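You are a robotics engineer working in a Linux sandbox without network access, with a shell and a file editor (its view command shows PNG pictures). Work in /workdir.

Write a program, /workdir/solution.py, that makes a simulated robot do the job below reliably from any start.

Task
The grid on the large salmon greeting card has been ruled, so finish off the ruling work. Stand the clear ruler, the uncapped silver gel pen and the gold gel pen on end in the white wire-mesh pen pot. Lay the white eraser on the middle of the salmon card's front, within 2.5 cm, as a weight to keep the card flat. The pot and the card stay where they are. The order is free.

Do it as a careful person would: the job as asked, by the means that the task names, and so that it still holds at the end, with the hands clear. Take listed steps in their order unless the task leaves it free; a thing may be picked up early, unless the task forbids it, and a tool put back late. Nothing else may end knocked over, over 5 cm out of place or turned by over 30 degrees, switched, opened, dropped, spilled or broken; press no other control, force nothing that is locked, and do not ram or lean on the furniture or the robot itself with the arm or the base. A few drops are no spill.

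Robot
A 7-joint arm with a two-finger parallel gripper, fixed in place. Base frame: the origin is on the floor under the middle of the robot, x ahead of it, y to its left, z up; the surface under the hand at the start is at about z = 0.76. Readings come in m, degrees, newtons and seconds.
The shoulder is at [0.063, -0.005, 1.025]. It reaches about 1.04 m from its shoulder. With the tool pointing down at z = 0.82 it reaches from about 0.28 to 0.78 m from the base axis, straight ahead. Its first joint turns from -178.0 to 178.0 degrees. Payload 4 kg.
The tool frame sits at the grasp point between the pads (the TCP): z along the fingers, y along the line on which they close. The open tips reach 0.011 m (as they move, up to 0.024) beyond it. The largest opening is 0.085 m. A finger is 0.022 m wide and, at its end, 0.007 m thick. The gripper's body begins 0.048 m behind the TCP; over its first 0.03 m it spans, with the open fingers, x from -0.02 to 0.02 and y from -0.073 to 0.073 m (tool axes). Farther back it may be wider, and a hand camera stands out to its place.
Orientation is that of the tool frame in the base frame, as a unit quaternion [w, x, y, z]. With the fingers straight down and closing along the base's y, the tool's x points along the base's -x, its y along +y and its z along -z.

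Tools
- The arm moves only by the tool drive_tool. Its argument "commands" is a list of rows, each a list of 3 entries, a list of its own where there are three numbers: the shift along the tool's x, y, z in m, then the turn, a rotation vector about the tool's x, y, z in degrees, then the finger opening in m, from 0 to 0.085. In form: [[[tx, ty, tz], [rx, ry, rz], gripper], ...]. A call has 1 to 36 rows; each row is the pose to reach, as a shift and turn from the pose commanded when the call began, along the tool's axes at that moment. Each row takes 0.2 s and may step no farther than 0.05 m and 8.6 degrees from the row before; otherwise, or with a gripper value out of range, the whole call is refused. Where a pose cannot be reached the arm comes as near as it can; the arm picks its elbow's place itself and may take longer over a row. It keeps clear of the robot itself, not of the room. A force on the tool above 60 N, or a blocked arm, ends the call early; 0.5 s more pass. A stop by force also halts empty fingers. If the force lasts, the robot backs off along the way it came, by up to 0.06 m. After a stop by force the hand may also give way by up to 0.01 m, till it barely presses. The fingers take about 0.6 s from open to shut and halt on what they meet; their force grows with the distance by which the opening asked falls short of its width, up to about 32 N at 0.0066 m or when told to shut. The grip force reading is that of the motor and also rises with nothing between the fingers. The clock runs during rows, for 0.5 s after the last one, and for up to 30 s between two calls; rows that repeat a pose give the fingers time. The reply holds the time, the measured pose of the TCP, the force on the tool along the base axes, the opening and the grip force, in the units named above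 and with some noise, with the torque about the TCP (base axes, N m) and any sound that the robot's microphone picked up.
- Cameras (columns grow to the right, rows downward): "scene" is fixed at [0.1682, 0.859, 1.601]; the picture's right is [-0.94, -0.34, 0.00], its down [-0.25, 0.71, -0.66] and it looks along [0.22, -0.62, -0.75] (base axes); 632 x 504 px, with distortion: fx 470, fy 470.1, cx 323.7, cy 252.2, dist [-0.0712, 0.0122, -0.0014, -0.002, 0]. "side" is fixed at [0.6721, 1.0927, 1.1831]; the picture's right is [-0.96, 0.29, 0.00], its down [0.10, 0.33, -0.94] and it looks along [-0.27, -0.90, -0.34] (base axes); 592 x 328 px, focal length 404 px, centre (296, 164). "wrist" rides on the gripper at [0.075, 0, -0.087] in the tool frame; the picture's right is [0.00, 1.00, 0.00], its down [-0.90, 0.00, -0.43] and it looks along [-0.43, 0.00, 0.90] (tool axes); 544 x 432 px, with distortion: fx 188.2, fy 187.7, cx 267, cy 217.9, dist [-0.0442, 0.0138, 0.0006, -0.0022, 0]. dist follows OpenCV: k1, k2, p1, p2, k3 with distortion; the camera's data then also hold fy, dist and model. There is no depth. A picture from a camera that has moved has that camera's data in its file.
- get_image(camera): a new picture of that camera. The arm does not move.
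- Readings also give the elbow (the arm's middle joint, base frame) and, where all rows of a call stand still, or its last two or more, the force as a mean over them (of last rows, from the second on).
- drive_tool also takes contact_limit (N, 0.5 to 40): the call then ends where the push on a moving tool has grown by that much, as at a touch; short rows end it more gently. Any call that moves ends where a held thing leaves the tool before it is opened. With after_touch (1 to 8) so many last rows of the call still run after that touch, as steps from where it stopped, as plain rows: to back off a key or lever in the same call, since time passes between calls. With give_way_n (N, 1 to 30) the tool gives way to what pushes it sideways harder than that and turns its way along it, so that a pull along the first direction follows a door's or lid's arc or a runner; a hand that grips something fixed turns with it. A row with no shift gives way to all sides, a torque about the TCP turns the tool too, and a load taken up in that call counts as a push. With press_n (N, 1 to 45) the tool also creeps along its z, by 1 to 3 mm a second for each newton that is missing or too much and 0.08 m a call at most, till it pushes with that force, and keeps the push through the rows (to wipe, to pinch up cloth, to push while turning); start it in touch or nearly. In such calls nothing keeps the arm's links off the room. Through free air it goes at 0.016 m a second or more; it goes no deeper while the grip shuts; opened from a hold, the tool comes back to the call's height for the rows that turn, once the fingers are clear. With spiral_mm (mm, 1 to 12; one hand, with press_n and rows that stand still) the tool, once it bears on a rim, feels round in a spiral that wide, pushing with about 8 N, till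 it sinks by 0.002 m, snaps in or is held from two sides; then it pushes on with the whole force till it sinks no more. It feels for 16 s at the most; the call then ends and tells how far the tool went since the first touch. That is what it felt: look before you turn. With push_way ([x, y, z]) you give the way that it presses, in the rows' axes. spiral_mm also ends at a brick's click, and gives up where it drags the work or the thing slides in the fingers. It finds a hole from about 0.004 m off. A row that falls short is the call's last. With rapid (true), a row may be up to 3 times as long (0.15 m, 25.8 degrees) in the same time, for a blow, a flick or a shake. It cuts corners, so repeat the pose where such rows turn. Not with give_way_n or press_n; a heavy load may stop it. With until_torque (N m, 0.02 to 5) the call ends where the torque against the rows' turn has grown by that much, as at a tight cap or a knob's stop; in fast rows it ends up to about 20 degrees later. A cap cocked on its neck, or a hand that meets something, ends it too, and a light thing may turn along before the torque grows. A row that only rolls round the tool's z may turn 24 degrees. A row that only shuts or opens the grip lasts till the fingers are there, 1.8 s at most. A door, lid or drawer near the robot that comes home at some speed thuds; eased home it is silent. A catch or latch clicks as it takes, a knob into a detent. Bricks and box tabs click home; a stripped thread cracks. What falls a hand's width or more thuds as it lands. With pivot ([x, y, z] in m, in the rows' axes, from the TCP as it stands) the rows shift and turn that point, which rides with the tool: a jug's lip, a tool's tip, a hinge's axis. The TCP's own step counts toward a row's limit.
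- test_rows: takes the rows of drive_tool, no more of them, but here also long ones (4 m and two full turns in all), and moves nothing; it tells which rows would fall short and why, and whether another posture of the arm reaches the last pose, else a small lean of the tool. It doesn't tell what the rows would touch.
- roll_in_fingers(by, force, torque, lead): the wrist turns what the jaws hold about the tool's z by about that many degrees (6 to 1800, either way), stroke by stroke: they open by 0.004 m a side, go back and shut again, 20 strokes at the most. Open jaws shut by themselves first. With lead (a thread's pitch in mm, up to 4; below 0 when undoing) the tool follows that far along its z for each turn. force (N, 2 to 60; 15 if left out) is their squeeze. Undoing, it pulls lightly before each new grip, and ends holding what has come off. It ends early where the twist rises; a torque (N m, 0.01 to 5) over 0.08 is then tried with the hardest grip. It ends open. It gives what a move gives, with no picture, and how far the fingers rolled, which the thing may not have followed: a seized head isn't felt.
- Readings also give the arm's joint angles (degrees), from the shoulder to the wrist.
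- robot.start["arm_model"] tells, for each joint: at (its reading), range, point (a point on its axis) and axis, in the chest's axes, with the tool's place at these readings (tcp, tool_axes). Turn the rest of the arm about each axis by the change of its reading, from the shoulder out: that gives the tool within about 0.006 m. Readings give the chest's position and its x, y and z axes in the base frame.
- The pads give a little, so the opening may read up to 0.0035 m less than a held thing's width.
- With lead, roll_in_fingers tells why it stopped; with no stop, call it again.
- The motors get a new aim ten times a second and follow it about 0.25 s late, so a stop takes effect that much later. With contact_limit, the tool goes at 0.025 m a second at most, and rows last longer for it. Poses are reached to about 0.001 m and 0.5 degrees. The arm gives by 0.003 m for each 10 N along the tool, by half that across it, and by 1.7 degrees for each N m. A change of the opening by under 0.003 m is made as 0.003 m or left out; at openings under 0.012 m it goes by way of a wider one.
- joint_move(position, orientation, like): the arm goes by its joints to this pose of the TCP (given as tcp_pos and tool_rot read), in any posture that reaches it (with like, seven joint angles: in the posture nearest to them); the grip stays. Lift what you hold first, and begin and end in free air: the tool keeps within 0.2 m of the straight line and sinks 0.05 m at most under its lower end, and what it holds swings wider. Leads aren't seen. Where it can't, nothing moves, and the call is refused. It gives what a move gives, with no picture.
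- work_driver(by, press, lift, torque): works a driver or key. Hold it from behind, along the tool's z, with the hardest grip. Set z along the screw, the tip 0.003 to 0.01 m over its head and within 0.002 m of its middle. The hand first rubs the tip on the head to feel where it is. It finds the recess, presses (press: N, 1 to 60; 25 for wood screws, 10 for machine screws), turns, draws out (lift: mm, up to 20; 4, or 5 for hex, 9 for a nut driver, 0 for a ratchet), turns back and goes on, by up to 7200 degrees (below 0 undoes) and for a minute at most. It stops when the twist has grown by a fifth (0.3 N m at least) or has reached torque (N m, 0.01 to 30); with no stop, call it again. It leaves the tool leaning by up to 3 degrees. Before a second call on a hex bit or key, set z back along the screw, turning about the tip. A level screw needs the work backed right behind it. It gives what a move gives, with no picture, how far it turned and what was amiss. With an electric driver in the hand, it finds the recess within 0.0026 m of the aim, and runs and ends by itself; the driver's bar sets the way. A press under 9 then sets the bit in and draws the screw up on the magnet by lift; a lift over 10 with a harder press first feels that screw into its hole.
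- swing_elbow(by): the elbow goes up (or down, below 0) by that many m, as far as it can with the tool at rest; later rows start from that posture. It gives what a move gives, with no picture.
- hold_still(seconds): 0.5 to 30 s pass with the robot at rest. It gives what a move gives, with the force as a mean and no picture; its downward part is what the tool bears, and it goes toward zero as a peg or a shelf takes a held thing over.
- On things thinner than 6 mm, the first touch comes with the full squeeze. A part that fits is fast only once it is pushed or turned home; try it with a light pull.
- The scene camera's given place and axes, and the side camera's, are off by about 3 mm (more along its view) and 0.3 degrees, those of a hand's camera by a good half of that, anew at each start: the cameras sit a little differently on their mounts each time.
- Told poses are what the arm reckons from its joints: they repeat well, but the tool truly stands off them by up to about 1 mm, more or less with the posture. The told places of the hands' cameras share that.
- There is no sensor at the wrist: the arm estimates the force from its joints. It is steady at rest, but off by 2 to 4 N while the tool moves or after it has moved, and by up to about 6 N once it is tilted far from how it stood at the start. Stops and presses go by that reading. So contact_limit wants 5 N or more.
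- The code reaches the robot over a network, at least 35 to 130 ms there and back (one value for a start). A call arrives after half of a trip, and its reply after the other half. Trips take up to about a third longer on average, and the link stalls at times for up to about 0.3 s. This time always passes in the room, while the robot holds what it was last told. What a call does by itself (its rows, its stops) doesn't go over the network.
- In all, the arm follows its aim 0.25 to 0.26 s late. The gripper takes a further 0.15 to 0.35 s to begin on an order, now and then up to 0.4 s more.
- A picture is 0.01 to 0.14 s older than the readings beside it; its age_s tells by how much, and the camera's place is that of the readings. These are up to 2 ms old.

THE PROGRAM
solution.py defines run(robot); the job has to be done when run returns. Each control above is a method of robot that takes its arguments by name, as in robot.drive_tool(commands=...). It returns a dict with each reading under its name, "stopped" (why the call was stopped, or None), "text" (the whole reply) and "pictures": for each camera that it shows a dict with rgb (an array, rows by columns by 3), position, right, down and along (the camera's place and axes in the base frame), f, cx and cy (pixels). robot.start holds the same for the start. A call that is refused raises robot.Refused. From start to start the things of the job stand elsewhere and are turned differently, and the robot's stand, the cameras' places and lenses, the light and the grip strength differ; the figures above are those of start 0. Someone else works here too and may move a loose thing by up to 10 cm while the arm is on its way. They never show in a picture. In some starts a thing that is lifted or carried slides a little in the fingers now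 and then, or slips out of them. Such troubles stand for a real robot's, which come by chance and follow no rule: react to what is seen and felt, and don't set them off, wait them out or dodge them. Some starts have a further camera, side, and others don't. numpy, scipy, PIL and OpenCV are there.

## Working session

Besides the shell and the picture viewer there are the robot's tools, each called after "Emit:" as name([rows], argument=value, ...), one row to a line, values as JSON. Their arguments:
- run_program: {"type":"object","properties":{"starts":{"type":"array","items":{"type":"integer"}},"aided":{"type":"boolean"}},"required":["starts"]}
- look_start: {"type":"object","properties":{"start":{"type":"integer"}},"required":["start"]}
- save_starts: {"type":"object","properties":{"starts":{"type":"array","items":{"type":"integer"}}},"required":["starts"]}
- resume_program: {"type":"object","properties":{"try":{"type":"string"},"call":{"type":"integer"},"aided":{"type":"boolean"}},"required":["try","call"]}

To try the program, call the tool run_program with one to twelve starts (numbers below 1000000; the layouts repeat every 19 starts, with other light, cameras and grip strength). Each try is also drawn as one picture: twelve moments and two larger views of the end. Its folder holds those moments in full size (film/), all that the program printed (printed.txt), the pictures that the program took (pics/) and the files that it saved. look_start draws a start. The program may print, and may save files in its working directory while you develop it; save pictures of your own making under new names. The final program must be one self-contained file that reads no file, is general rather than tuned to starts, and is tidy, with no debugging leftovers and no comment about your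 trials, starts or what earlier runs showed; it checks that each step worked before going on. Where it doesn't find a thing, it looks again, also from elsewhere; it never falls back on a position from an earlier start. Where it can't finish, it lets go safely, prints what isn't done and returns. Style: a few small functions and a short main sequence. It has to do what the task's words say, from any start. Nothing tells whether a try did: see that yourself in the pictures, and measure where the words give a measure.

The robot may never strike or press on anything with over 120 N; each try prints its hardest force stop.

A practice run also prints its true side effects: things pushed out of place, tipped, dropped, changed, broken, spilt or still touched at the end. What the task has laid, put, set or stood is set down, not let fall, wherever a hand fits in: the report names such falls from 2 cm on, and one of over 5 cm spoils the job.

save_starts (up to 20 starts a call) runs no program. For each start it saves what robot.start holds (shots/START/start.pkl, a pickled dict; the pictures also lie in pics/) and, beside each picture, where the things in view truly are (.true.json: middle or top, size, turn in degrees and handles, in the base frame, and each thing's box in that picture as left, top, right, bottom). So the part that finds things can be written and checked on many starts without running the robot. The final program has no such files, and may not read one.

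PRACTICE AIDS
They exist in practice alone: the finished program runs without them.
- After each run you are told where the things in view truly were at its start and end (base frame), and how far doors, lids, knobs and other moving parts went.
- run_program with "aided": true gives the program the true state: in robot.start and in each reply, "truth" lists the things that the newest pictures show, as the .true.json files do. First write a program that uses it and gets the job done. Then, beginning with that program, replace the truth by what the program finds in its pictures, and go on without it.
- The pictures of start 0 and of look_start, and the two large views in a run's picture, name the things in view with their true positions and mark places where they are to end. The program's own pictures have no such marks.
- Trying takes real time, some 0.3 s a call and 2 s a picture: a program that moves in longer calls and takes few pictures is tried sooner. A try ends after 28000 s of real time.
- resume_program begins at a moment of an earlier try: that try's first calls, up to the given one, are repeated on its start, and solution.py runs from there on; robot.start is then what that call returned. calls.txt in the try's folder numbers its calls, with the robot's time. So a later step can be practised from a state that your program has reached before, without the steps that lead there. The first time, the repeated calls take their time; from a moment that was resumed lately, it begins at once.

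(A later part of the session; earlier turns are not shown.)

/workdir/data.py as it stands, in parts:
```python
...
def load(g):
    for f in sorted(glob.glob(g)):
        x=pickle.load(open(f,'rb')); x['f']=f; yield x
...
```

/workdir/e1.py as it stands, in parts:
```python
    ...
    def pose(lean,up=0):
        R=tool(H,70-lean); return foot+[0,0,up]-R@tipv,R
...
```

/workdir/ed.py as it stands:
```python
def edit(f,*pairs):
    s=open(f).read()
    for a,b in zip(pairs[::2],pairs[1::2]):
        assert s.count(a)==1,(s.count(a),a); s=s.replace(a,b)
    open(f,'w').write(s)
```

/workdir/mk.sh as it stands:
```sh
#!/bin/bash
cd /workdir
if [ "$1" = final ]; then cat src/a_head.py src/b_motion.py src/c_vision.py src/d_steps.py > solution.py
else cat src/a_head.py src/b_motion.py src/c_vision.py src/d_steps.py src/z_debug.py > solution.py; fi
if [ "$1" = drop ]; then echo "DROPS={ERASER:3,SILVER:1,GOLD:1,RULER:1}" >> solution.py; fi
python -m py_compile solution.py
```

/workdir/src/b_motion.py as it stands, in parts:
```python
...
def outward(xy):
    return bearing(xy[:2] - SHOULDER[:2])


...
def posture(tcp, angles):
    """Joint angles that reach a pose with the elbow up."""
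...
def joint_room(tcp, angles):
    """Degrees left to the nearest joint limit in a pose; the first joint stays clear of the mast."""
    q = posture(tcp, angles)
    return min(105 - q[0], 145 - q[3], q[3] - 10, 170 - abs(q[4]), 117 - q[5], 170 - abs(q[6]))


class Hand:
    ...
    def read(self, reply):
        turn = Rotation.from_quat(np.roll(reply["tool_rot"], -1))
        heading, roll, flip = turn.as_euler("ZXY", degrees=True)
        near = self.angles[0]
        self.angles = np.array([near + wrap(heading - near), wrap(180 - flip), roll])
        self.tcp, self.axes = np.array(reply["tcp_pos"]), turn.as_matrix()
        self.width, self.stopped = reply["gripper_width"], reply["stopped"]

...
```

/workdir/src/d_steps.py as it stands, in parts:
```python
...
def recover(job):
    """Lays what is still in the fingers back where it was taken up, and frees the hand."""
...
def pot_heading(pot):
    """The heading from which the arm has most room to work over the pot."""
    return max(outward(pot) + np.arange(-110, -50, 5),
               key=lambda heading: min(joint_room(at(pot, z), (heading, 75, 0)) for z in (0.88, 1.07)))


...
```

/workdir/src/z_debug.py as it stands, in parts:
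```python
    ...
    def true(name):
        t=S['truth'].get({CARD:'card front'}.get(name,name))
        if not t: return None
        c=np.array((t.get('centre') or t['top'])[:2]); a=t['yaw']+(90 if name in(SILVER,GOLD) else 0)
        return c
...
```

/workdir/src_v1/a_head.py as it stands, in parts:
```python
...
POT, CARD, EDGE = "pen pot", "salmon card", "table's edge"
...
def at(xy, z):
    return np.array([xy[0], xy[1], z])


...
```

```bash
cd /workdir && cat src/d_steps.py
```

```text
# ---------------------------------------------------------------- finding

LOOKOUTS = np.array([(0.42, -0.02), (0.45, 0.28), (0.35, 0.52), (0.58, 0.3)])


class Job:
    """What is known of the table: where things were last seen, and what is in the hand and the pot."""

    def __init__(self, robot):
        self.hand, self.places, self.standing, self.hold = Hand(robot), {}, [], None

    @property
    def pot(self):
        return self.places[POT].xy

    @property
    def pot_top(self):
        return RULER_TOP if RULER in self.standing else PEN_TOPS if self.standing else POT_RIM

    @property
    def travel(self):
        """The height at which the fingers, and what may sag in them, pass over everything."""
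        return max(self.pot_top, PEN_TOPS) + 0.045 + (self.hold.length / 3 if self.hold else 0)

    def look_down(self, xy, aside=0.0):
        """A picture from high above, with xy, or a point to the right of it, ahead of the fingers."""
        xy = xy + aside * direction(outward(xy) - 90)
        hand, way, z = self.hand, outward(xy), max(self.travel + 0.035, 1.02)
        radius = np.clip(distance(xy, SHOULDER[:2]), 0.36, 0.52)
        hand.rise(z)
        if 0 < hand.opening < OPEN:
            hand.grip(OPEN)
        hand.jump(at(SHOULDER[:2] + radius * direction(way) + 0.15 * direction(way - 90), z), (way - 100, -25, 0))
        return hand.look()

    def on_table(self, points):
        return (points - self.places[EDGE].xy) @ direction(self.places[EDGE].angle) > 0

    def may_lie(self, points):
        """Which points are on the table, within reach and not in the pot."""
        return self.on_table(points) & (distance(points, SHOULDER[:2]) < 0.82) & (distance(points, self.pot) > POT_RADIUS)

    def fit(self, picture, name, middle, reach):
        if name == EDGE:
            return edge_fit(picture, middle, reach)
        if name in LENGTH:
            return thing_fit(picture, name, middle, reach, self.may_lie)
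        return (pot_fit if name == POT else card_fit)(picture, middle, reach, self.on_table)

    def spot(self, picture, name, near=None):
        """Tells whether a thing shows near its last place, or near another thing, and notes where."""
        score, place = self.fit(picture, name, self.places[near or name].xy, 0.12)
        if score >= FOUND[name]:
            self.places[name] = place
        return score >= FOUND[name]

    def survey(self, names):
        """Looks over the whole table and notes the likeliest place of each of the things."""
        pictures = [self.look_down(xy) for xy in LOOKOUTS]
        if not self.places:
            self.hand.camera_error += camera_error(pictures)
        for name in names:
            fits = [self.fit(picture, name, xy, 0.3) for picture, xy in zip(pictures, LOOKOUTS)]
            self.places[name] = best_fit(fits)[1] or Place(LOOKOUTS[1], 0)

    def find(self, name):
        """Looks down at a thing's last place, then over the whole table, then from one side."""
        for attempt, aside in enumerate([0, 0, 0.08]):
            if attempt == 1:
                self.survey([name])
            if self.spot(self.look_down(self.places[name].xy, aside), name):
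                return self.places[name]
        raise Setback(f"the {name} was not found")

    def find_close(self, name):
        """The place of the thing that the hand is over. A fit that bears out the last one counts for more."""
        picture, last = self.hand.look(), self.places[name]
        score, place = close_fit(picture, name, last)
        score += 0.08 * (distance(place.xy, last.xy) < 0.005)
        score, place = best_fit([(score, place), self.fit(picture, name, last.xy, 0.12)])
        if score < FOUND[name]:
            return self.find(name)
        self.places[name] = place
        return place


# ---------------------------------------------------------------- taking things up

Grip = namedtuple("Grip", "tcp angles")
OVERHANG = 0.062


class Hold(namedtuple("Hold", "name pinch tilt length gripped origin")):
    """A thing in the fingers: from the tool point `pinch` its foot is `length` away, `tilt` off the tool's x."""

    def point(self, above_foot=0.0):
        return self.pinch + (self.length - above_foot) * turned("Y", -self.tilt)[:, 0]


def pot_room(job, grip):
    """Gap between the hand in a pose and the pot with what leans out of it."""
    balls = grip.tcp + HAND_BALLS[:, :3] @ tool_axes(grip.angles).T
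    apart, z = distance(balls[:, :2], job.pot), balls[:, 2]
    drums = [(POT_RADIUS, TABLE, POT_RIM)] + bool(job.standing) * [(0.06, POT_RIM, job.pot_top)]
    gaps = [np.hypot(np.maximum(apart - radius, 0), z - np.clip(z, low, high)) for radius, low, high in drums]
    return np.min(gaps - HAND_BALLS[:, 3])


def ease(job, grip):
    """1 where the joints and the hand have room to spare in a pose, 0 or less where they have none."""
    return min(1, joint_room(*grip) / 12, pot_room(job, grip) / 0.015)


def easiest(job, grips):
    """The first of the grips that has room enough on the way up, or else the one that has most."""
    eases = [min(ease(job, Grip(at(tcp, z), angles)) for z in np.linspace(tcp[2], job.travel + 0.02, 7))
             for tcp, angles in grips]
    if max(eases) <= 0:
        raise Setback("no grip is within reach")
    return grips[int(np.argmax(eases))]


def table_grip(place, reach, pitch):
    """Pose with the fingertips on the table astride a thing, `reach` along it from its middle."""
    xy = place.xy + reach * direction(place.angle)
    angles = np.array([in_range(place.angle + 180 * (reach < 0), xy), pitch, 0])
    low_corner = direction(-pitch) @ (SHUT_TIP, 0.011)
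    return Grip(at(xy - 0.02 * tool_axes(angles)[:2, 2], TABLE + low_corner), angles)


def eraser_grip(job, name, place):
    return easiest(job, [table_grip(Place(place.xy, place.angle + turn), 0, pitch)
                         for pitch in (-25, -35) for turn in (0, 180)])


def pen_grip(job, name, place):
    """Near the writing end where there is room, so that the pen comes to stand on its back end."""
    front, back = LENGTH[name] / 2 - 0.022, 0.014 - LENGTH[name] / 2
    return easiest(job, [table_grip(place, reach, pitch) for reach in (front, back) for pitch in (-12, -25, -35)])


def overhang_grip(job, name, place):
    """Pose with the fingers astride the end of the ruler that juts over the table's edge."""
    edge = job.places[EDGE]
    askew = wrap(place.angle - edge.angle, 180)
    if abs(askew) > 8 or LENGTH[name] / 2 - (place.xy - edge.xy) @ direction(edge.angle) < OVERHANG - 0.008:
        raise Setback(f"the {name} does not jut out far enough")
    angles = np.array([in_range(edge.angle + askew + 180, place.xy), -20, 0])
    pinch = at(place.xy + 0.072 * direction(angles[0]), TABLE + FACE[name])
    return Grip(pinch - 0.01 * tool_axes(angles)[:, 2], angles)


def approach(job, name, plan, opening, back=0.0):
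    """Brings the open hand just over a thing, and follows it until the picture agrees."""
    hand, place = job.hand, job.places[name]
    for _ in range(6):
        grip = plan(job, name, place)
        over = grip.tcp + at(back * direction(grip.angles[0]), 0.03)
        if hand.opening != opening:
            hand.grip(opening)
        if distance(over, hand.tcp) > 0.025 or np.abs(grip.angles - hand.angles).max() > 15:
            hand.rise(job.travel)
            hand.move(at(over, job.travel), grip.angles)
        hand.move(over, grip.angles, step=0.025)
        last, place = place, job.find_close(name)
        grip = plan(job, name, place)
        if distance(place.xy, last.xy) < 0.005 and np.abs(grip.angles - hand.angles).max() < 5 and hand.opening == opening:
            return grip
    raise Setback(f"the {name} could not be fixed in the picture")


def close_on(job, name):
    """Shuts the fingers and notes how the thing lies in them."""
    hand = job.hand
    hand.grip(WIDTH[name] + 0.006, 0.0)
    back = direction(hand.angles[0] + 180)
    expected = hand.tcp[:2] + ((job.places[name].xy - hand.tcp[:2]) @ back) * back
    picture = hand.look()
    score, place = close_fit(picture, name, Place(expected, hand.angles[0]))
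    if not hand.holds(name) or score < FOUND[name] / 2 or distance(place.xy, expected) > 0.01:
        raise Setback(f"the {name} is not in the fingers as planned")
    tilt = -hand.angles[1]
    axis = turned("Y", -tilt)[:, 0]
    middle = hand.axes.T @ (at(place.xy, TABLE + FACE[name]) - hand.tcp) * (1, 0, 1)
    reach = middle[0] / axis[0]
    length = reach + LENGTH[name] / 2
    job.hold = Hold(name, middle - reach * axis, tilt, length, (picture, tilt, length), Grip(hand.tcp, hand.angles))


def pick_up(job, name, plan):
    hand = job.hand
    job.find(name)
    grip = approach(job, name, plan, WIDTH[name] + 0.024)
    hand.move(grip.tcp + [0, 0, 0.017], grip.angles, step=0.01)
    hand.touch_down(0.022)
    hand.lift(0.0012)
    close_on(job, name)
    hand.move(at(hand.tcp, job.travel), step=0.025)


def check_held(job):
    if not job.hand.holds(job.hold.name):
        raise Setback(f"the {job.hold.name} has slipped out")


def let_go(job):
    """Opens the fingers a little and takes them up out of the way."""
    name, job.hold = job.hold.name, None
    job.hand.grip(WIDTH[name] + 0.008, WIDTH[name] + 0.02)
    job.hand.lift(0.04, step=0.01)


def recover(job):
    """Lays what is still in the fingers back where it was taken up, and frees the hand."""
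    hand = job.hand
    if job.hold and hand.holds(job.hold.name):
        tcp, (heading, _, _) = job.hold.origin
        hand.rise(hand.tcp[2] + max(job.travel - 0.03 - hand.point(job.hold.point())[2], 0))
        hand.move(at(tcp, hand.tcp[2]), (heading, -min(job.hold.tilt, 40), 0))
        hand.move(tcp + [0, 0, 0.08])
        hand.touch_down(0.083)
        let_go(job)
    job.hold = None
    hand.grip(min(hand.width + 0.015, OPEN))
    hand.rise(job.travel)


# ---------------------------------------------------------------- the eraser

def eraser_is_laid(job, picture):
    job.spot(picture, CARD)
    card = job.places[CARD].xy
    score, place = job.fit(picture, ERASER, card, 0.1)
    if score < FOUND[ERASER] - 0.1:
        return False
    job.places[ERASER] = place
    return distance(place.xy, card) < 0.018


def lay_eraser(job):
    hand = job.hand
    card = job.find(CARD).xy
    pick_up(job, ERASER, eraser_grip)
    middle = job.hold.point(LENGTH[ERASER] / 2)
    angles = (outward(card) - 180, hand.angles[1], 0)
    before = at(card - 0.12 * direction(outward(card)), job.travel - 0.025)
    hand.move(before, angles, middle)
    card = job.places[CARD].xy if job.spot(hand.look(), CARD) else job.find(CARD).xy
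    hand.move(at(card, 0.85), angles, middle, step=0.025)
    hand.move(at(card, CARD_TOP + 0.035), angles, middle, step=0.025)
    check_held(job)
    if not hand.touch_down(0.04):
        raise Setback("the card was not felt")
    hand.lift(0.001)
    let_go(job)
    hand.move(before, angles, middle, step=0.025)
    if not eraser_is_laid(job, hand.look()):
        raise Setback("the eraser is not on the middle of the card")


def check_eraser(job):
    """Lays the eraser anew unless it is still seen on the middle of the card."""
    card = job.places[CARD].xy
    if not any(eraser_is_laid(job, job.look_down(card, aside)) for aside in (0, 0.08)):
        lay_eraser(job)


# ---------------------------------------------------------------- standing things in the pot

# Where a foot is set down, in m ahead and to the left of the pot's middle, and the lean (pitch, roll)
# given before letting go. The pens cross each other and leave the far side free for the ruler.
FIRST_PEN = [((-0.002, 0.013), (0, 12)), ((-0.002, 0.013), (0, 12)), ((0, 0), (0, 12))]
SECOND_PEN = [((-0.015, -0.013), (0, -12)), ((-0.015, 0.01), (0, 12)), ((0.012, -0.012), (0, -12))]
RULER_SLOTS = [((0.02, 0), (-6, 0)), ((0.023, 0), (-6, 0)), ((0.012, 0), (-6, 0))]


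def pot_heading(pot):
    """The heading from which the arm has most room to work over the pot."""
    return max(outward(pot) + np.arange(-110, -50, 5),
               key=lambda heading: min(joint_room(at(pot, z), (heading, 75, 0)) for z in (0.88, 1.07)))


def measure_hold(job):
    """Nods the hand, so that only the held thing stays put in the pictures, and sees how it has slid."""
    hand, tcp, angles = job.hand, job.hand.tcp, job.hand.angles
    for _ in range(2):
        pictures = [hand.look()]
        for nod in ((2, -3, 0), (-2, -6, 0)):
            hand.move(tcp, angles + nod)
            pictures.append(hand.look())
        check_held(job)
        score, hold = hold_fit(pictures, job.hold)
        if score > 0.28:
            job.hold = hold
            return pictures[0]
        hand.move(tcp, angles)
    raise Setback(f"the {job.hold.name} could not be made out in the fingers")


def seat(job, xy, heading):
    """Lowers the held thing upright at xy; tells whether its foot came to rest on the pot's floor."""
    hand, above = job.hand, max(job.pot_top, PEN_TOPS) + 0.015
    for _ in range(4):
        foot = job.hold.point()
        hand.move(at(xy, above), (heading, min(90 - job.hold.tilt, 82), 0), foot)
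        measure_hold(job)
        if distance(job.hold.point(), foot) < 0.01:
            break
    foot = job.hold.point()
    hand.move(at(xy, above), (heading, min(90 - job.hold.tilt, 82), 0), foot)
    felt = hand.touch_down(above - POT_FLOOR + 0.02)
    check_held(job)
    if felt and hand.point(foot)[2] < POT_FLOOR + 0.012:
        return True
    hand.move(at(xy, above), offset=foot, step=0.02)
    return False


def lies_about(job, name):
    """Tells whether the thing shows on the table round the pot, at the same place from two sides."""
    picture = job.look_down(job.pot)
    job.spot(picture, POT)
    score, place = job.fit(picture, name, job.pot, 0.3)
    if score < FOUND[name] + 0.04:
        return False
    score, job.places[name] = close_fit(job.look_down(job.pot, aside=-0.1), name, place)
    return score > FOUND[name] + 0.04 and distance(job.places[name].xy, place.xy) < 0.006


def stand_in_pot(job, slots):
    hand, name = job.hand, job.hold.name
    heading = pot_heading(job.pot)
    ahead, left = direction(heading), direction(heading + 90)
    hand.move(at(job.pot + 0.05 * ahead + 0.085 * left, job.travel), (heading, -job.hold.tilt, 0))
    if not job.spot(measure_hold(job), POT):
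        job.find(POT)
    for spot, lean in slots:
        if seat(job, job.pot + spot[0] * ahead + spot[1] * left, heading):
            break
    else:
        raise Setback(f"the {name} did not reach the pot's floor")
    foot = job.hold.point()
    hand.move(hand.point(foot) + [0, 0, 0.002], hand.angles + (0, *lean), foot, turn=3)
    check_held(job)
    job.hold = None
    hand.grip(WIDTH[name] + 0.016)
    hand.lift(0.05, step=0.01)
    job.standing.append(name)
    if lies_about(job, name):
        job.standing.remove(name)
        raise Setback(f"the {name} is lying on the table")


def stand_pen(job, name):
    pick_up(job, name, pen_grip)
    stand_in_pot(job, SECOND_PEN if job.standing else FIRST_PEN)


# ---------------------------------------------------------------- the ruler

def hole_grip(xy, heading):
    """Pose with a corner of each finger in one of the ruler's outer holes."""
    angles = np.array([heading, -35, 0])
    return Grip(at(xy, TABLE) - tool_axes(angles) @ HOLE_CORNER, angles)


def slide_ease(job, way):
    """How much room the arm, the hand and the ruler have along a way of (x, y, heading) rows."""
    eases = []
    for x, y, heading in np.vstack([np.linspace(a, b, 9) for a, b in zip(way, way[1:])]):
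        xy, along = np.array([x, y]), direction(heading + 90)
        nearest = xy + along * np.clip((job.pot - xy) @ along, -LENGTH[RULER] / 2, LENGTH[RULER] / 2)
        gap = distance(nearest, job.pot) - POT_RADIUS - WIDTH[RULER] / 2
        eases += [ease(job, hole_grip(xy, heading)), gap / 0.02]
    return min(eases)


def slide_way(job, place):
    """The shortest roomy way that leaves the ruler jutting straight out over the table's edge."""
    edge = job.places[EDGE]
    inward, side = direction(edge.angle), direction(edge.angle + 90)
    ways = []
    for offset in np.arange(0.38, 0.6, 0.04):
        goal = edge.xy + (LENGTH[RULER] / 2 - OVERHANG) * inward + (offset - edge.xy @ side) * side
        for first in (in_range(place.angle + turn, place.xy) for turn in (90, -90)):
            for last in (in_range(edge.angle + turn, goal) for turn in (90, -90)):
                start, end = np.r_[place.xy, first], np.r_[goal, last]
                for moved, swung in ((0.5, 0.5), (0.7, 0.2), (0.3, 0.8), (1, 0), (0, 1)):
                    cost = distance(goal, place.xy) + abs(last - first) / 400 + abs(moved - swung) / 50
                    ways.append((cost, [start, start + (end - start) * [moved, moved, swung], end]))
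    fits = []
    for _, way in sorted(ways, key=lambda entry: entry[0]):
        fits.append((slide_ease(job, way), way))
        if fits[-1][0] >= 1:
            break
    room, way = best_fit(fits)
    if room <= 0:
        raise Setback("there is no room to slide the ruler")
    return way


def slide_ruler(job):
    """Pinches the ruler through its holes and slides it until one end juts over the table's edge."""
    hand = job.hand
    grip = approach(job, RULER, lambda job, _, place: hole_grip(place.xy, slide_way(job, place)[0][2]), 0.064, 0.03)
    way = slide_way(job, job.places[RULER])
    hand.move(grip.tcp + [0, 0, 0.01], grip.angles, step=0.015)
    hand.touch_down(0.018)
    hand.grip(0.052, 0.042)
    if hand.width < 0.045:
        raise Setback("the fingers missed the ruler's holes")
    hand.lift(0.0025)
    z = hand.point(HOLE_CORNER)[2]
    for x, y, heading in way[1:]:
        hand.move([x, y, z], (heading, -35, 0), HOLE_CORNER, step=0.01, turn=5)
    job.places[RULER] = Place(way[-1][:2], job.places[EDGE].angle)
    hand.grip(0.06)
    hand.lift(0.04, step=0.02)


def stand_ruler(job):
    hand = job.hand
    job.find(RULER)
    slide_ruler(job)
    picture = job.look_down(job.places[RULER].xy)
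    if not (job.spot(picture, RULER) and job.spot(picture, EDGE, near=RULER)):
        raise Setback("the ruler was not seen at the table's edge")
    grip = approach(job, RULER, overhang_grip, 0.05)
    hand.move(grip.tcp, grip.angles, step=0.004, contact_limit=6)
    if distance(hand.tcp, grip.tcp) > 0.004:
        raise Setback("the fingers did not get astride the ruler")
    close_on(job, RULER)
    hand.lift(0.015, step=0.01)
    hand.move(at(hand.tcp, job.travel), step=0.025)
    stand_in_pot(job, RULER_SLOTS)


# ---------------------------------------------------------------- the job

def get_bearings(job):
    job.survey([EDGE, POT, CARD, *LENGTH])
    job.find(POT)


def attempt(job, step, *arguments, tries=5):
    """Runs a step until it works; tells whether it did."""
    for _ in range(tries):
        try:
            step(job, *arguments)
            return True
        except (Setback, job.hand.robot.Refused) as trouble:
            print(f"Setback: {trouble}.")
        try:
            recover(job)
        except (Setback, job.hand.robot.Refused) as trouble:
            print(f"Setback while freeing the hand: {trouble}.")
    return False


def run(robot):
    job = Job(robot)
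    if not attempt(job, get_bearings, tries=2):
        print("Not done: nothing was moved, as the pen pot was not found.")
        return
    attempt(job, lay_eraser)
    done = {}
    for pen in sorted((SILVER, GOLD), key=lambda pen: distance(job.places[pen].xy, job.pot)):
        done[pen] = attempt(job, stand_pen, pen)
    done[RULER] = attempt(job, stand_ruler, tries=6)
    done[ERASER] = attempt(job, check_eraser, tries=3)
    left = [name for name in done if not done[name]]
    print(f"Not done: the {', the '.join(left)} could not be put in place." if left else "Done.")
```

```bash
cd /workdir && cat src/z_debug.py && cat t23.py && cat st.py && cat ed.py && ls runs | tail -5
```

```text
# ---- development wrapper: records pictures, truth (if given) and fits
import pickle, sys, traceback
np.set_printoptions(suppress=True, precision=4, linewidth=200)
_run=run
DROPS=None
def run(robot):
    F=open('log.txt','w'); S=dict(n=0,truth={},seen=[],t=0,hand=None)
    def log(*a): print(*a,file=F,flush=True)
    def tr(r):
        t=r.get('truth') or []
        if isinstance(t,dict): t=t.get('things',t)
        for x in t: S['truth'][x['name']]=x
        return [x['name'] for x in t]
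    tr(robot.start); S['drops']={}; RNG=np.random.default_rng(int(robot.start['pictures']['wrist']['rgb'].sum()))
    init=Job.__init__
    def init2(j,r): init(j,r); S['job']=j
    Job.__init__=init2
    class R:
        def __getattr__(_,k):
            f=getattr(robot,k)
            if k not in('drive_tool','joint_move','get_image'): return f
            def g(**kw):
                J=S.get('job'); cmds=kw.get('commands',[])
                if DROPS and k=='drive_tool' and J and J.hold and J.hand.opening==0 and len(cmds)>4 and 'contact_limit' not in kw and S['drops'].get(J.hold.name,0)<DROPS[J.hold.name] and RNG.random()<0.35:
                    i=int(RNG.integers(2,len(cmds))); S['drops'][J.hold.name]=S['drops'].get(J.hold.name,0)+1
                    r=f(commands=[[c[0],c[1],(WIDTH[J.hold.name]+0.008)*(n>=i-2)] for n,c in enumerate(cmds[:i+3])])
                    log('DROP',J.hold.name,[q.name for q in traceback.extract_stack()][-4:-1],r['tcp_pos'])
                    r=f(commands=[[[0,0,0],[0,0,0],0]]*4); return dict(r,stopped='test drop')
                r=f(**kw)
                if k=='get_image': S['seen']=tr(r); return r
                S['t']=r['t']
                log('     ',k,len(kw.get('commands',[])),r['t'],r['tcp_pos'],r['joint angles'],r['ft_force'],r['gripper_width'],r['grasp_force'],(r['stopped'] or '')[:200],r.get('sound','')); return r
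            return g
    look=Hand.look
    def look2(h):
        p=look(h); S['n']+=1; S['hand']=h
        st=[f.name for f in traceback.extract_stack()[:-1] if f.name not in('run','attempt','<listcomp>','<lambda>')][-2:]
        p['n']=S['n']
        pickle.dump(dict(pic=p,p=h.tcp,R=h.axes,angles=h.angles,truth=dict(S['truth']),seen=S['seen'],w=h.width,err=h.camera_error.copy()),open(f"p{S['n']:03d}_{'-'.join(st)}.pkl",'wb'))
        return p
    Hand.look=look2
    def true(name):
        t=S['truth'].get({CARD:'card front'}.get(name,name))
        if not t: return None
        c=np.array((t.get('centre') or t['top'])[:2]); a=t['yaw']+(90 if name in(SILVER,GOLD) else 0)
        return c
    fit=Job.fit
    def fit2(j,p,name,middle,reach):
        s,pl=fit(j,p,name,middle,reach); c=true(name)
        log('fit',p['n'],name,'reach',reach,'%.2f'%s,pl and pl.xy,pl and pl.angle,'err',None if c is None or pl is None else ((pl.xy-c)*1000).round()); return s,pl
    Job.fit=fit2
    G=globals(); cf=close_fit; hf=hold_fit
    def cf2(p,name,place):
        s,pl=cf(p,name,place); who=sys._getframe(1).f_code.co_name; c=true(name)
        if who!='thing_fit': log(who,p['n'],name,'%.2f'%s,pl.xy,pl.angle,'moved',((pl.xy-place.xy)*1000).round(),'err',None if c is None else ((pl.xy-c)*1000).round())
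        return s,pl
    def hf2(ps,hold):
        s,h=hf(ps,hold); t=S['truth'].get(hold.name); e=None
        if t and robot.start.get('truth'):
            m=ps[-1]['axes'].T@(np.array(t['centre'])-ps[-1]['tcp']); e=((h.point(LENGTH[h.name]/2-0.0045*(h.name==GOLD))-m)*1000).round()
        log('hold',ps[0]['n'],h.name,'%.2f'%s,'pivot %.0f slide %.0f'%(h.tilt-h.gripped[1],(h.length-h.gripped[2])*1000),'err',e)
        pickle.dump(hold._asdict()|dict(origin=None),open(f"h{ps[0]['n']:03d}.pkl",'wb'))
        return s,h
    G['close_fit']=cf2; G['hold_fit']=hf2
    td=Hand.touch_down
    def td2(h,d):
        z=h.tcp[2]; r=td(h,d); log('touch',sys._getframe(1).f_code.co_name,r,'left %.1f'%((d-(z-h.tcp[2]))*1000)); return r
    Hand.touch_down=td2
    rec=recover
    def rec2(j):
        log('SETBACK'); p=robot.get_image(camera='scene')['pictures']['scene']; cv2.imwrite(f"setback{S['n']:03d}.png",p['rgb'][:,:,::-1]); rec(j)
    G['recover']=rec2
    _run(R())
    print('t',S['t'],'pictures',S['n'])
import sys,glob,json,pickle,time
exec(''.join(open(f'src/{f}.py').read() for f in('a_head','b_motion','c_vision','d_steps')))
from multiprocessing import Pool
def mk(pot,ex):
    j=Job.__new__(Job); j.places={POT:Place(np.array(pot),0),EDGE:Place(np.array([ex,0.3]),0)}; j.standing=[SILVER,GOLD]; j.hold=None; return j
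LAY=[]
for s in range(19):
    t={x['name']:x for x in json.load(open(f'shots/{s}/pics/000_scene.true.json'))['things']}
    LAY.append((t[POT]['centre'][:2],0.24 if t[SILVER]['centre'][0]>0.4 else 0.19,t[RULER]['centre'][:2],t[RULER]['yaw']))
def case(i):
    rng=np.random.default_rng(i); pot,ex,rc,ra=LAY[i%19]; j=mk(pot,ex); kind=i//19%2
    while 1:
        if kind==0: xy=np.array(rc)+rng.uniform(0.03,0.1)*direction(rng.uniform(0,360)); a=ra+rng.uniform(-15,15)
        else:
            u=rng.uniform(0,1); h=pot_heading(j.pot); end=j.pot+0.05*direction(h)+0.085*direction(h+90)
            hd=-180+u*(h+180); xy=(1-u)*np.array([ex-0.03,0.46])+u*end+0.072*direction(hd+180)+rng.normal(0,0.02,2); a=hd+rng.normal(0,15)
        al=direction(a); near=xy+al*np.clip((j.pot-xy)@al,-.105,.105); gap=distance(near,j.pot)-0.056
        if gap>0.002 and xy[0]>ex+0.02: break
    t=time.time()
    try: w=slide_way(j,Place(xy,a)); e=slide_ease(j,w)
    except Setback: e=-1
    return kind,e,gap,i%19,xy.round(2).tolist(),round(a),time.time()-t
if __name__=='__main__':
    with Pool(2) as P: R=P.map(case,range(19*2*int(sys.argv[1])))
    for k in(0,1):
        r=[q for q in R if q[0]==k]; print('moved' if k==0 else 'dropped',len(r),'none',sum(q[1]<0 for q in r),'tight',sum(0<q[1]<0.5 for q in r),'max time %.1f'%max(q[6] for q in r))
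        print([(q[3],round(q[2]*1000),q[4],q[5]) for q in r if q[1]<0][:10])
    for pot,ex,xy,a in(((0.362,0.039),0.19,(0.425,0.087),116),((0.467,0.264),0.24,(0.602,0.205),-46)):
        j=mk(pot,ex); xy=np.array(xy)
        for t in(90,-90):
            h=in_range(a+t,xy); o=[]
            for p in(-25,-35,-45,-55):
                an=np.array([h,p,0]); g=Grip(at(xy,TABLE)-tool_axes(an)@HOLE_CORNER,an); o.append((p,round(joint_room(*g)),round(pot_room(j,g)*1000)))
            print(round(h),o)
import sys,re,glob,numpy as np,collections
# statistics over logs + noteworthy lines
S=collections.defaultdict(list)
for d in sys.argv[1:]:
    out=[]
    for l in open(d+'/log.txt'):
        l=l.rstrip()
        if l.startswith(' '):
            if 'stopped' in l and 'changed by as much' not in l: out.append('STOP '+l[l.index('stopped'):][:90])
            continue
        m=re.match(r'(fit|find_close|close_on|hold) (\d+) (.*?) (reach \S+ )?(-?\d\.\d\d) ',l)
        if m:
            k,n,name,r,s=m.groups(); s=float(s); e=re.search(r'err \[(.*?)\]',l); e=[float(v) for v in e.group(1).split()] if e else None
            if k=='fit' and r=='reach 0.3 ':
                if int(n)<=4: continue
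                k='table'
            S[k,name].append((s,d[5:]+'/'+n))
            if k=='hold':
                p,sl=map(float,re.search(r'pivot (\S+) slide (\S+)',l).groups())
                if abs(p)>4 or abs(sl)>4 or s<0.4 or (e and max(map(abs,e))>4): out.append(l)
            elif k!='table' and e and max(map(abs,e))>(8 if 'gold' in name or 'card' in name else 4.5): out.append(l)
        elif l.startswith('touch seat'):
            if 'False' in l or abs(float(l.split()[-1])-12)>5: out.append(l)
        elif l.startswith('SET'): out.append(l)
    print('==',d,open(d+'/printed.txt').read().replace('\n',' | ')[-600:])
    for l in out[:25]: print('   ',l[:140])
for k in sorted(S):
    v=sorted(S[k]); v=v[::-1] if k[0]=='table' else v
    print(k,len(v),'med %.2f'%v[len(v)//2][0],v[:3])
def edit(f,*pairs):
    s=open(f).read()
    for a,b in zip(pairs[::2],pairs[1::2]):
        assert s.count(a)==1,(s.count(a),a); s=s.replace(a,b)
    open(f,'w').write(s)
021_start114
021_start115
021_start116
021_start117
022_start15
```

```bash
cd /workdir && cat > t25.py <<'E'
import json
exec(''.join(open(f'src/{f}.py').read() for f in('a_head','b_motion','c_vision','d_steps')))
o=[]
for s in range(19):
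    t={x['name']:x for x in json.load(open(f'shots/{s}/pics/000_scene.true.json'))['things']}
    p=np.array(t[POT]['centre'][:2]); h=pot_heading(p)
    o.append((p.round(2).tolist(),round(h-outward(p)),round(min(joint_room(at(p,z),(h,75,0)) for z in (0.88,1.07)))))
print(o)
E
python t25.py
PYTHONPATH=. python - <<'E'
from ed import edit
edit('src/b_motion.py','''    """Degrees left to the nearest joint limit in a pose; the first joint stays clear of the mast."""
    q = posture(tcp, angles)
    return min(105 - q[0], 145 - q[3], q[3] - 10, 170 - abs(q[4]), 117 - q[5], 170 - abs(q[6]))''',
'''    """Degrees left to the nearest joint limit in a pose. The first joint stays clear of the mast;
    the last one gains a little by a swing of the elbow."""
    q = posture(tcp, angles)
    spin = max(170 - abs(q[6]), (195 - abs(q[6])) / 3)
    return min(105 - q[0], 145 - q[3], q[3] - 10, 170 - abs(q[4]), 117 - q[5], spin)''')
E
python t25.py; time python t23.py 6; cat t24.py
```

```text
[([0.37, 0.07], -70, 22), ([0.4, 0.03], -70, 23), ([0.4, 0.04], -70, 23), ([0.36, 0.04], -70, 20), ([0.42, 0.07], -70, 23), ([0.32, 0.02], -75, 18), ([0.34, 0.05], -75, 19), ([0.35, 0.01], -75, 19), ([0.32, 0.2], -75, 19), ([0.44, 0.32], -65, 29), ([0.31, 0.09], -75, 19), ([0.4, 0.08], -70, 23), ([0.23, 0.21], -95, 9), ([0.45, -0.06], -65, 27), ([0.4, 0.04], -70, 23), ([0.4, -0.01], -70, 23), ([0.29, 0.05], -75, 17), ([0.47, 0.26], -60, 33), ([0.34, 0.18], -70, 23)]
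[([0.37, 0.07], -70, 22), ([0.4, 0.03], -70, 23), ([0.4, 0.04], -70, 23), ([0.36, 0.04], -70, 20), ([0.42, 0.07], -70, 23), ([0.32, 0.02], -75, 18), ([0.34, 0.05], -75, 19), ([0.35, 0.01], -75, 19), ([0.32, 0.2], -75, 19), ([0.44, 0.32], -65, 29), ([0.31, 0.09], -75, 19), ([0.4, 0.08], -70, 23), ([0.23, 0.21], -95, 9), ([0.45, -0.06], -65, 27), ([0.4, 0.04], -70, 23), ([0.4, -0.01], -70, 23), ([0.29, 0.05], -75, 17), ([0.47, 0.26], -60, 33), ([0.34, 0.18], -70, 23)]
moved 114 none 0 tight 1 max time 0.8
[]
dropped 114 none 5 tight 18 max time 0.8
[(7, 18, [0.42, 0.05], -70), (17, 34, [0.47, 0.4], -47), (9, 12, [0.44, 0.43], -50), (0, 10, [0.43, 0.13], -78), (9, 35, [0.44, 0.43], -27)]
-154 [(-25, 2, -46), (-35, -7, -46), (-45, -15, -46), (-55, -19, -46)]
-334 [(-25, 7, -29), (-35, 7, -14), (-45, 7, 10), (-55, 7, 24)]
-316 [(-25, 11, 39), (-35, -10, 50), (-45, -14, 61), (-55, -21, 72)]
-136 [(-25, 42, 17), (-35, 30, 18), (-45, 9, 22), (-55, 6, 24)]
from t23 import *
for i,l in enumerate(LAY): print(i,l[0],l[1],l[2],l[3],end=' | ')
print()
for i,xy,a in[(15,[0.26,0.17],-80),(9,[0.28,0.06],-100),(9,[0.33,0.1],-90),(9,[0.36,0.17],-107),(8,[0.3,0.48],-197),(2,[0.45,0.17],-63),(11,[0.47,0.16],-62),(17,[0.47,0.4],-47)]:
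    j=mk(*LAY[i][:2]); xy=np.array(xy); print(i,xy,a)
    for t in(90,-90):
        h=in_range(a+t,xy); o=[]
        for p in(-20,-35,-45,-55):
            an=np.array([h,p,0]); g=Grip(at(xy,TABLE)-tool_axes(an)@HOLE_CORNER,an); o.append((p,round(joint_room(*g)),round(pot_room(j,g)*1000)))
        print('    ',round(h),o,posture(*hole_grip(xy,h)).round())
real	0m38.433s
user	1m10.511s
sys	0m0.080s
```

```bash
cd /workdir && PYTHONPATH=. python - <<'E'
from ed import edit
edit('src/d_steps.py','''def attempt(job, step, *arguments, tries=5):
    """Runs a step until it works; tells whether it did."""
    for _ in range(tries):
        try:
            step(job, *arguments)
            return True
        except (Setback, job.hand.robot.Refused) as trouble:
            print(f"Setback: {trouble}.")
        try:
            recover(job)
        except (Setback, job.hand.robot.Refused) as trouble:
            print(f"Setback while freeing the hand: {trouble}.")
    return False
''','''def works(job, step, *arguments):
    try:
        step(job, *arguments)
    except (Setback, job.hand.robot.Refused) as trouble:
        print(f"Setback: {trouble}.")
        return False
    return True


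def attempt(job, step, *arguments, tries=5):
    """Runs a step until it works, freeing the hand after each setback; tells whether it did."""
    for _ in range(tries):
        if works(job, step, *arguments):
            return True
        if not any(works(job, recover) for _ in range(3)):
            break
    return False
''')
E
./mk.sh && tail -3 solution.py
```

```text
    G['recover']=rec2
    _run(R())
    print('t',S['t'],'pictures',S['n'])
```

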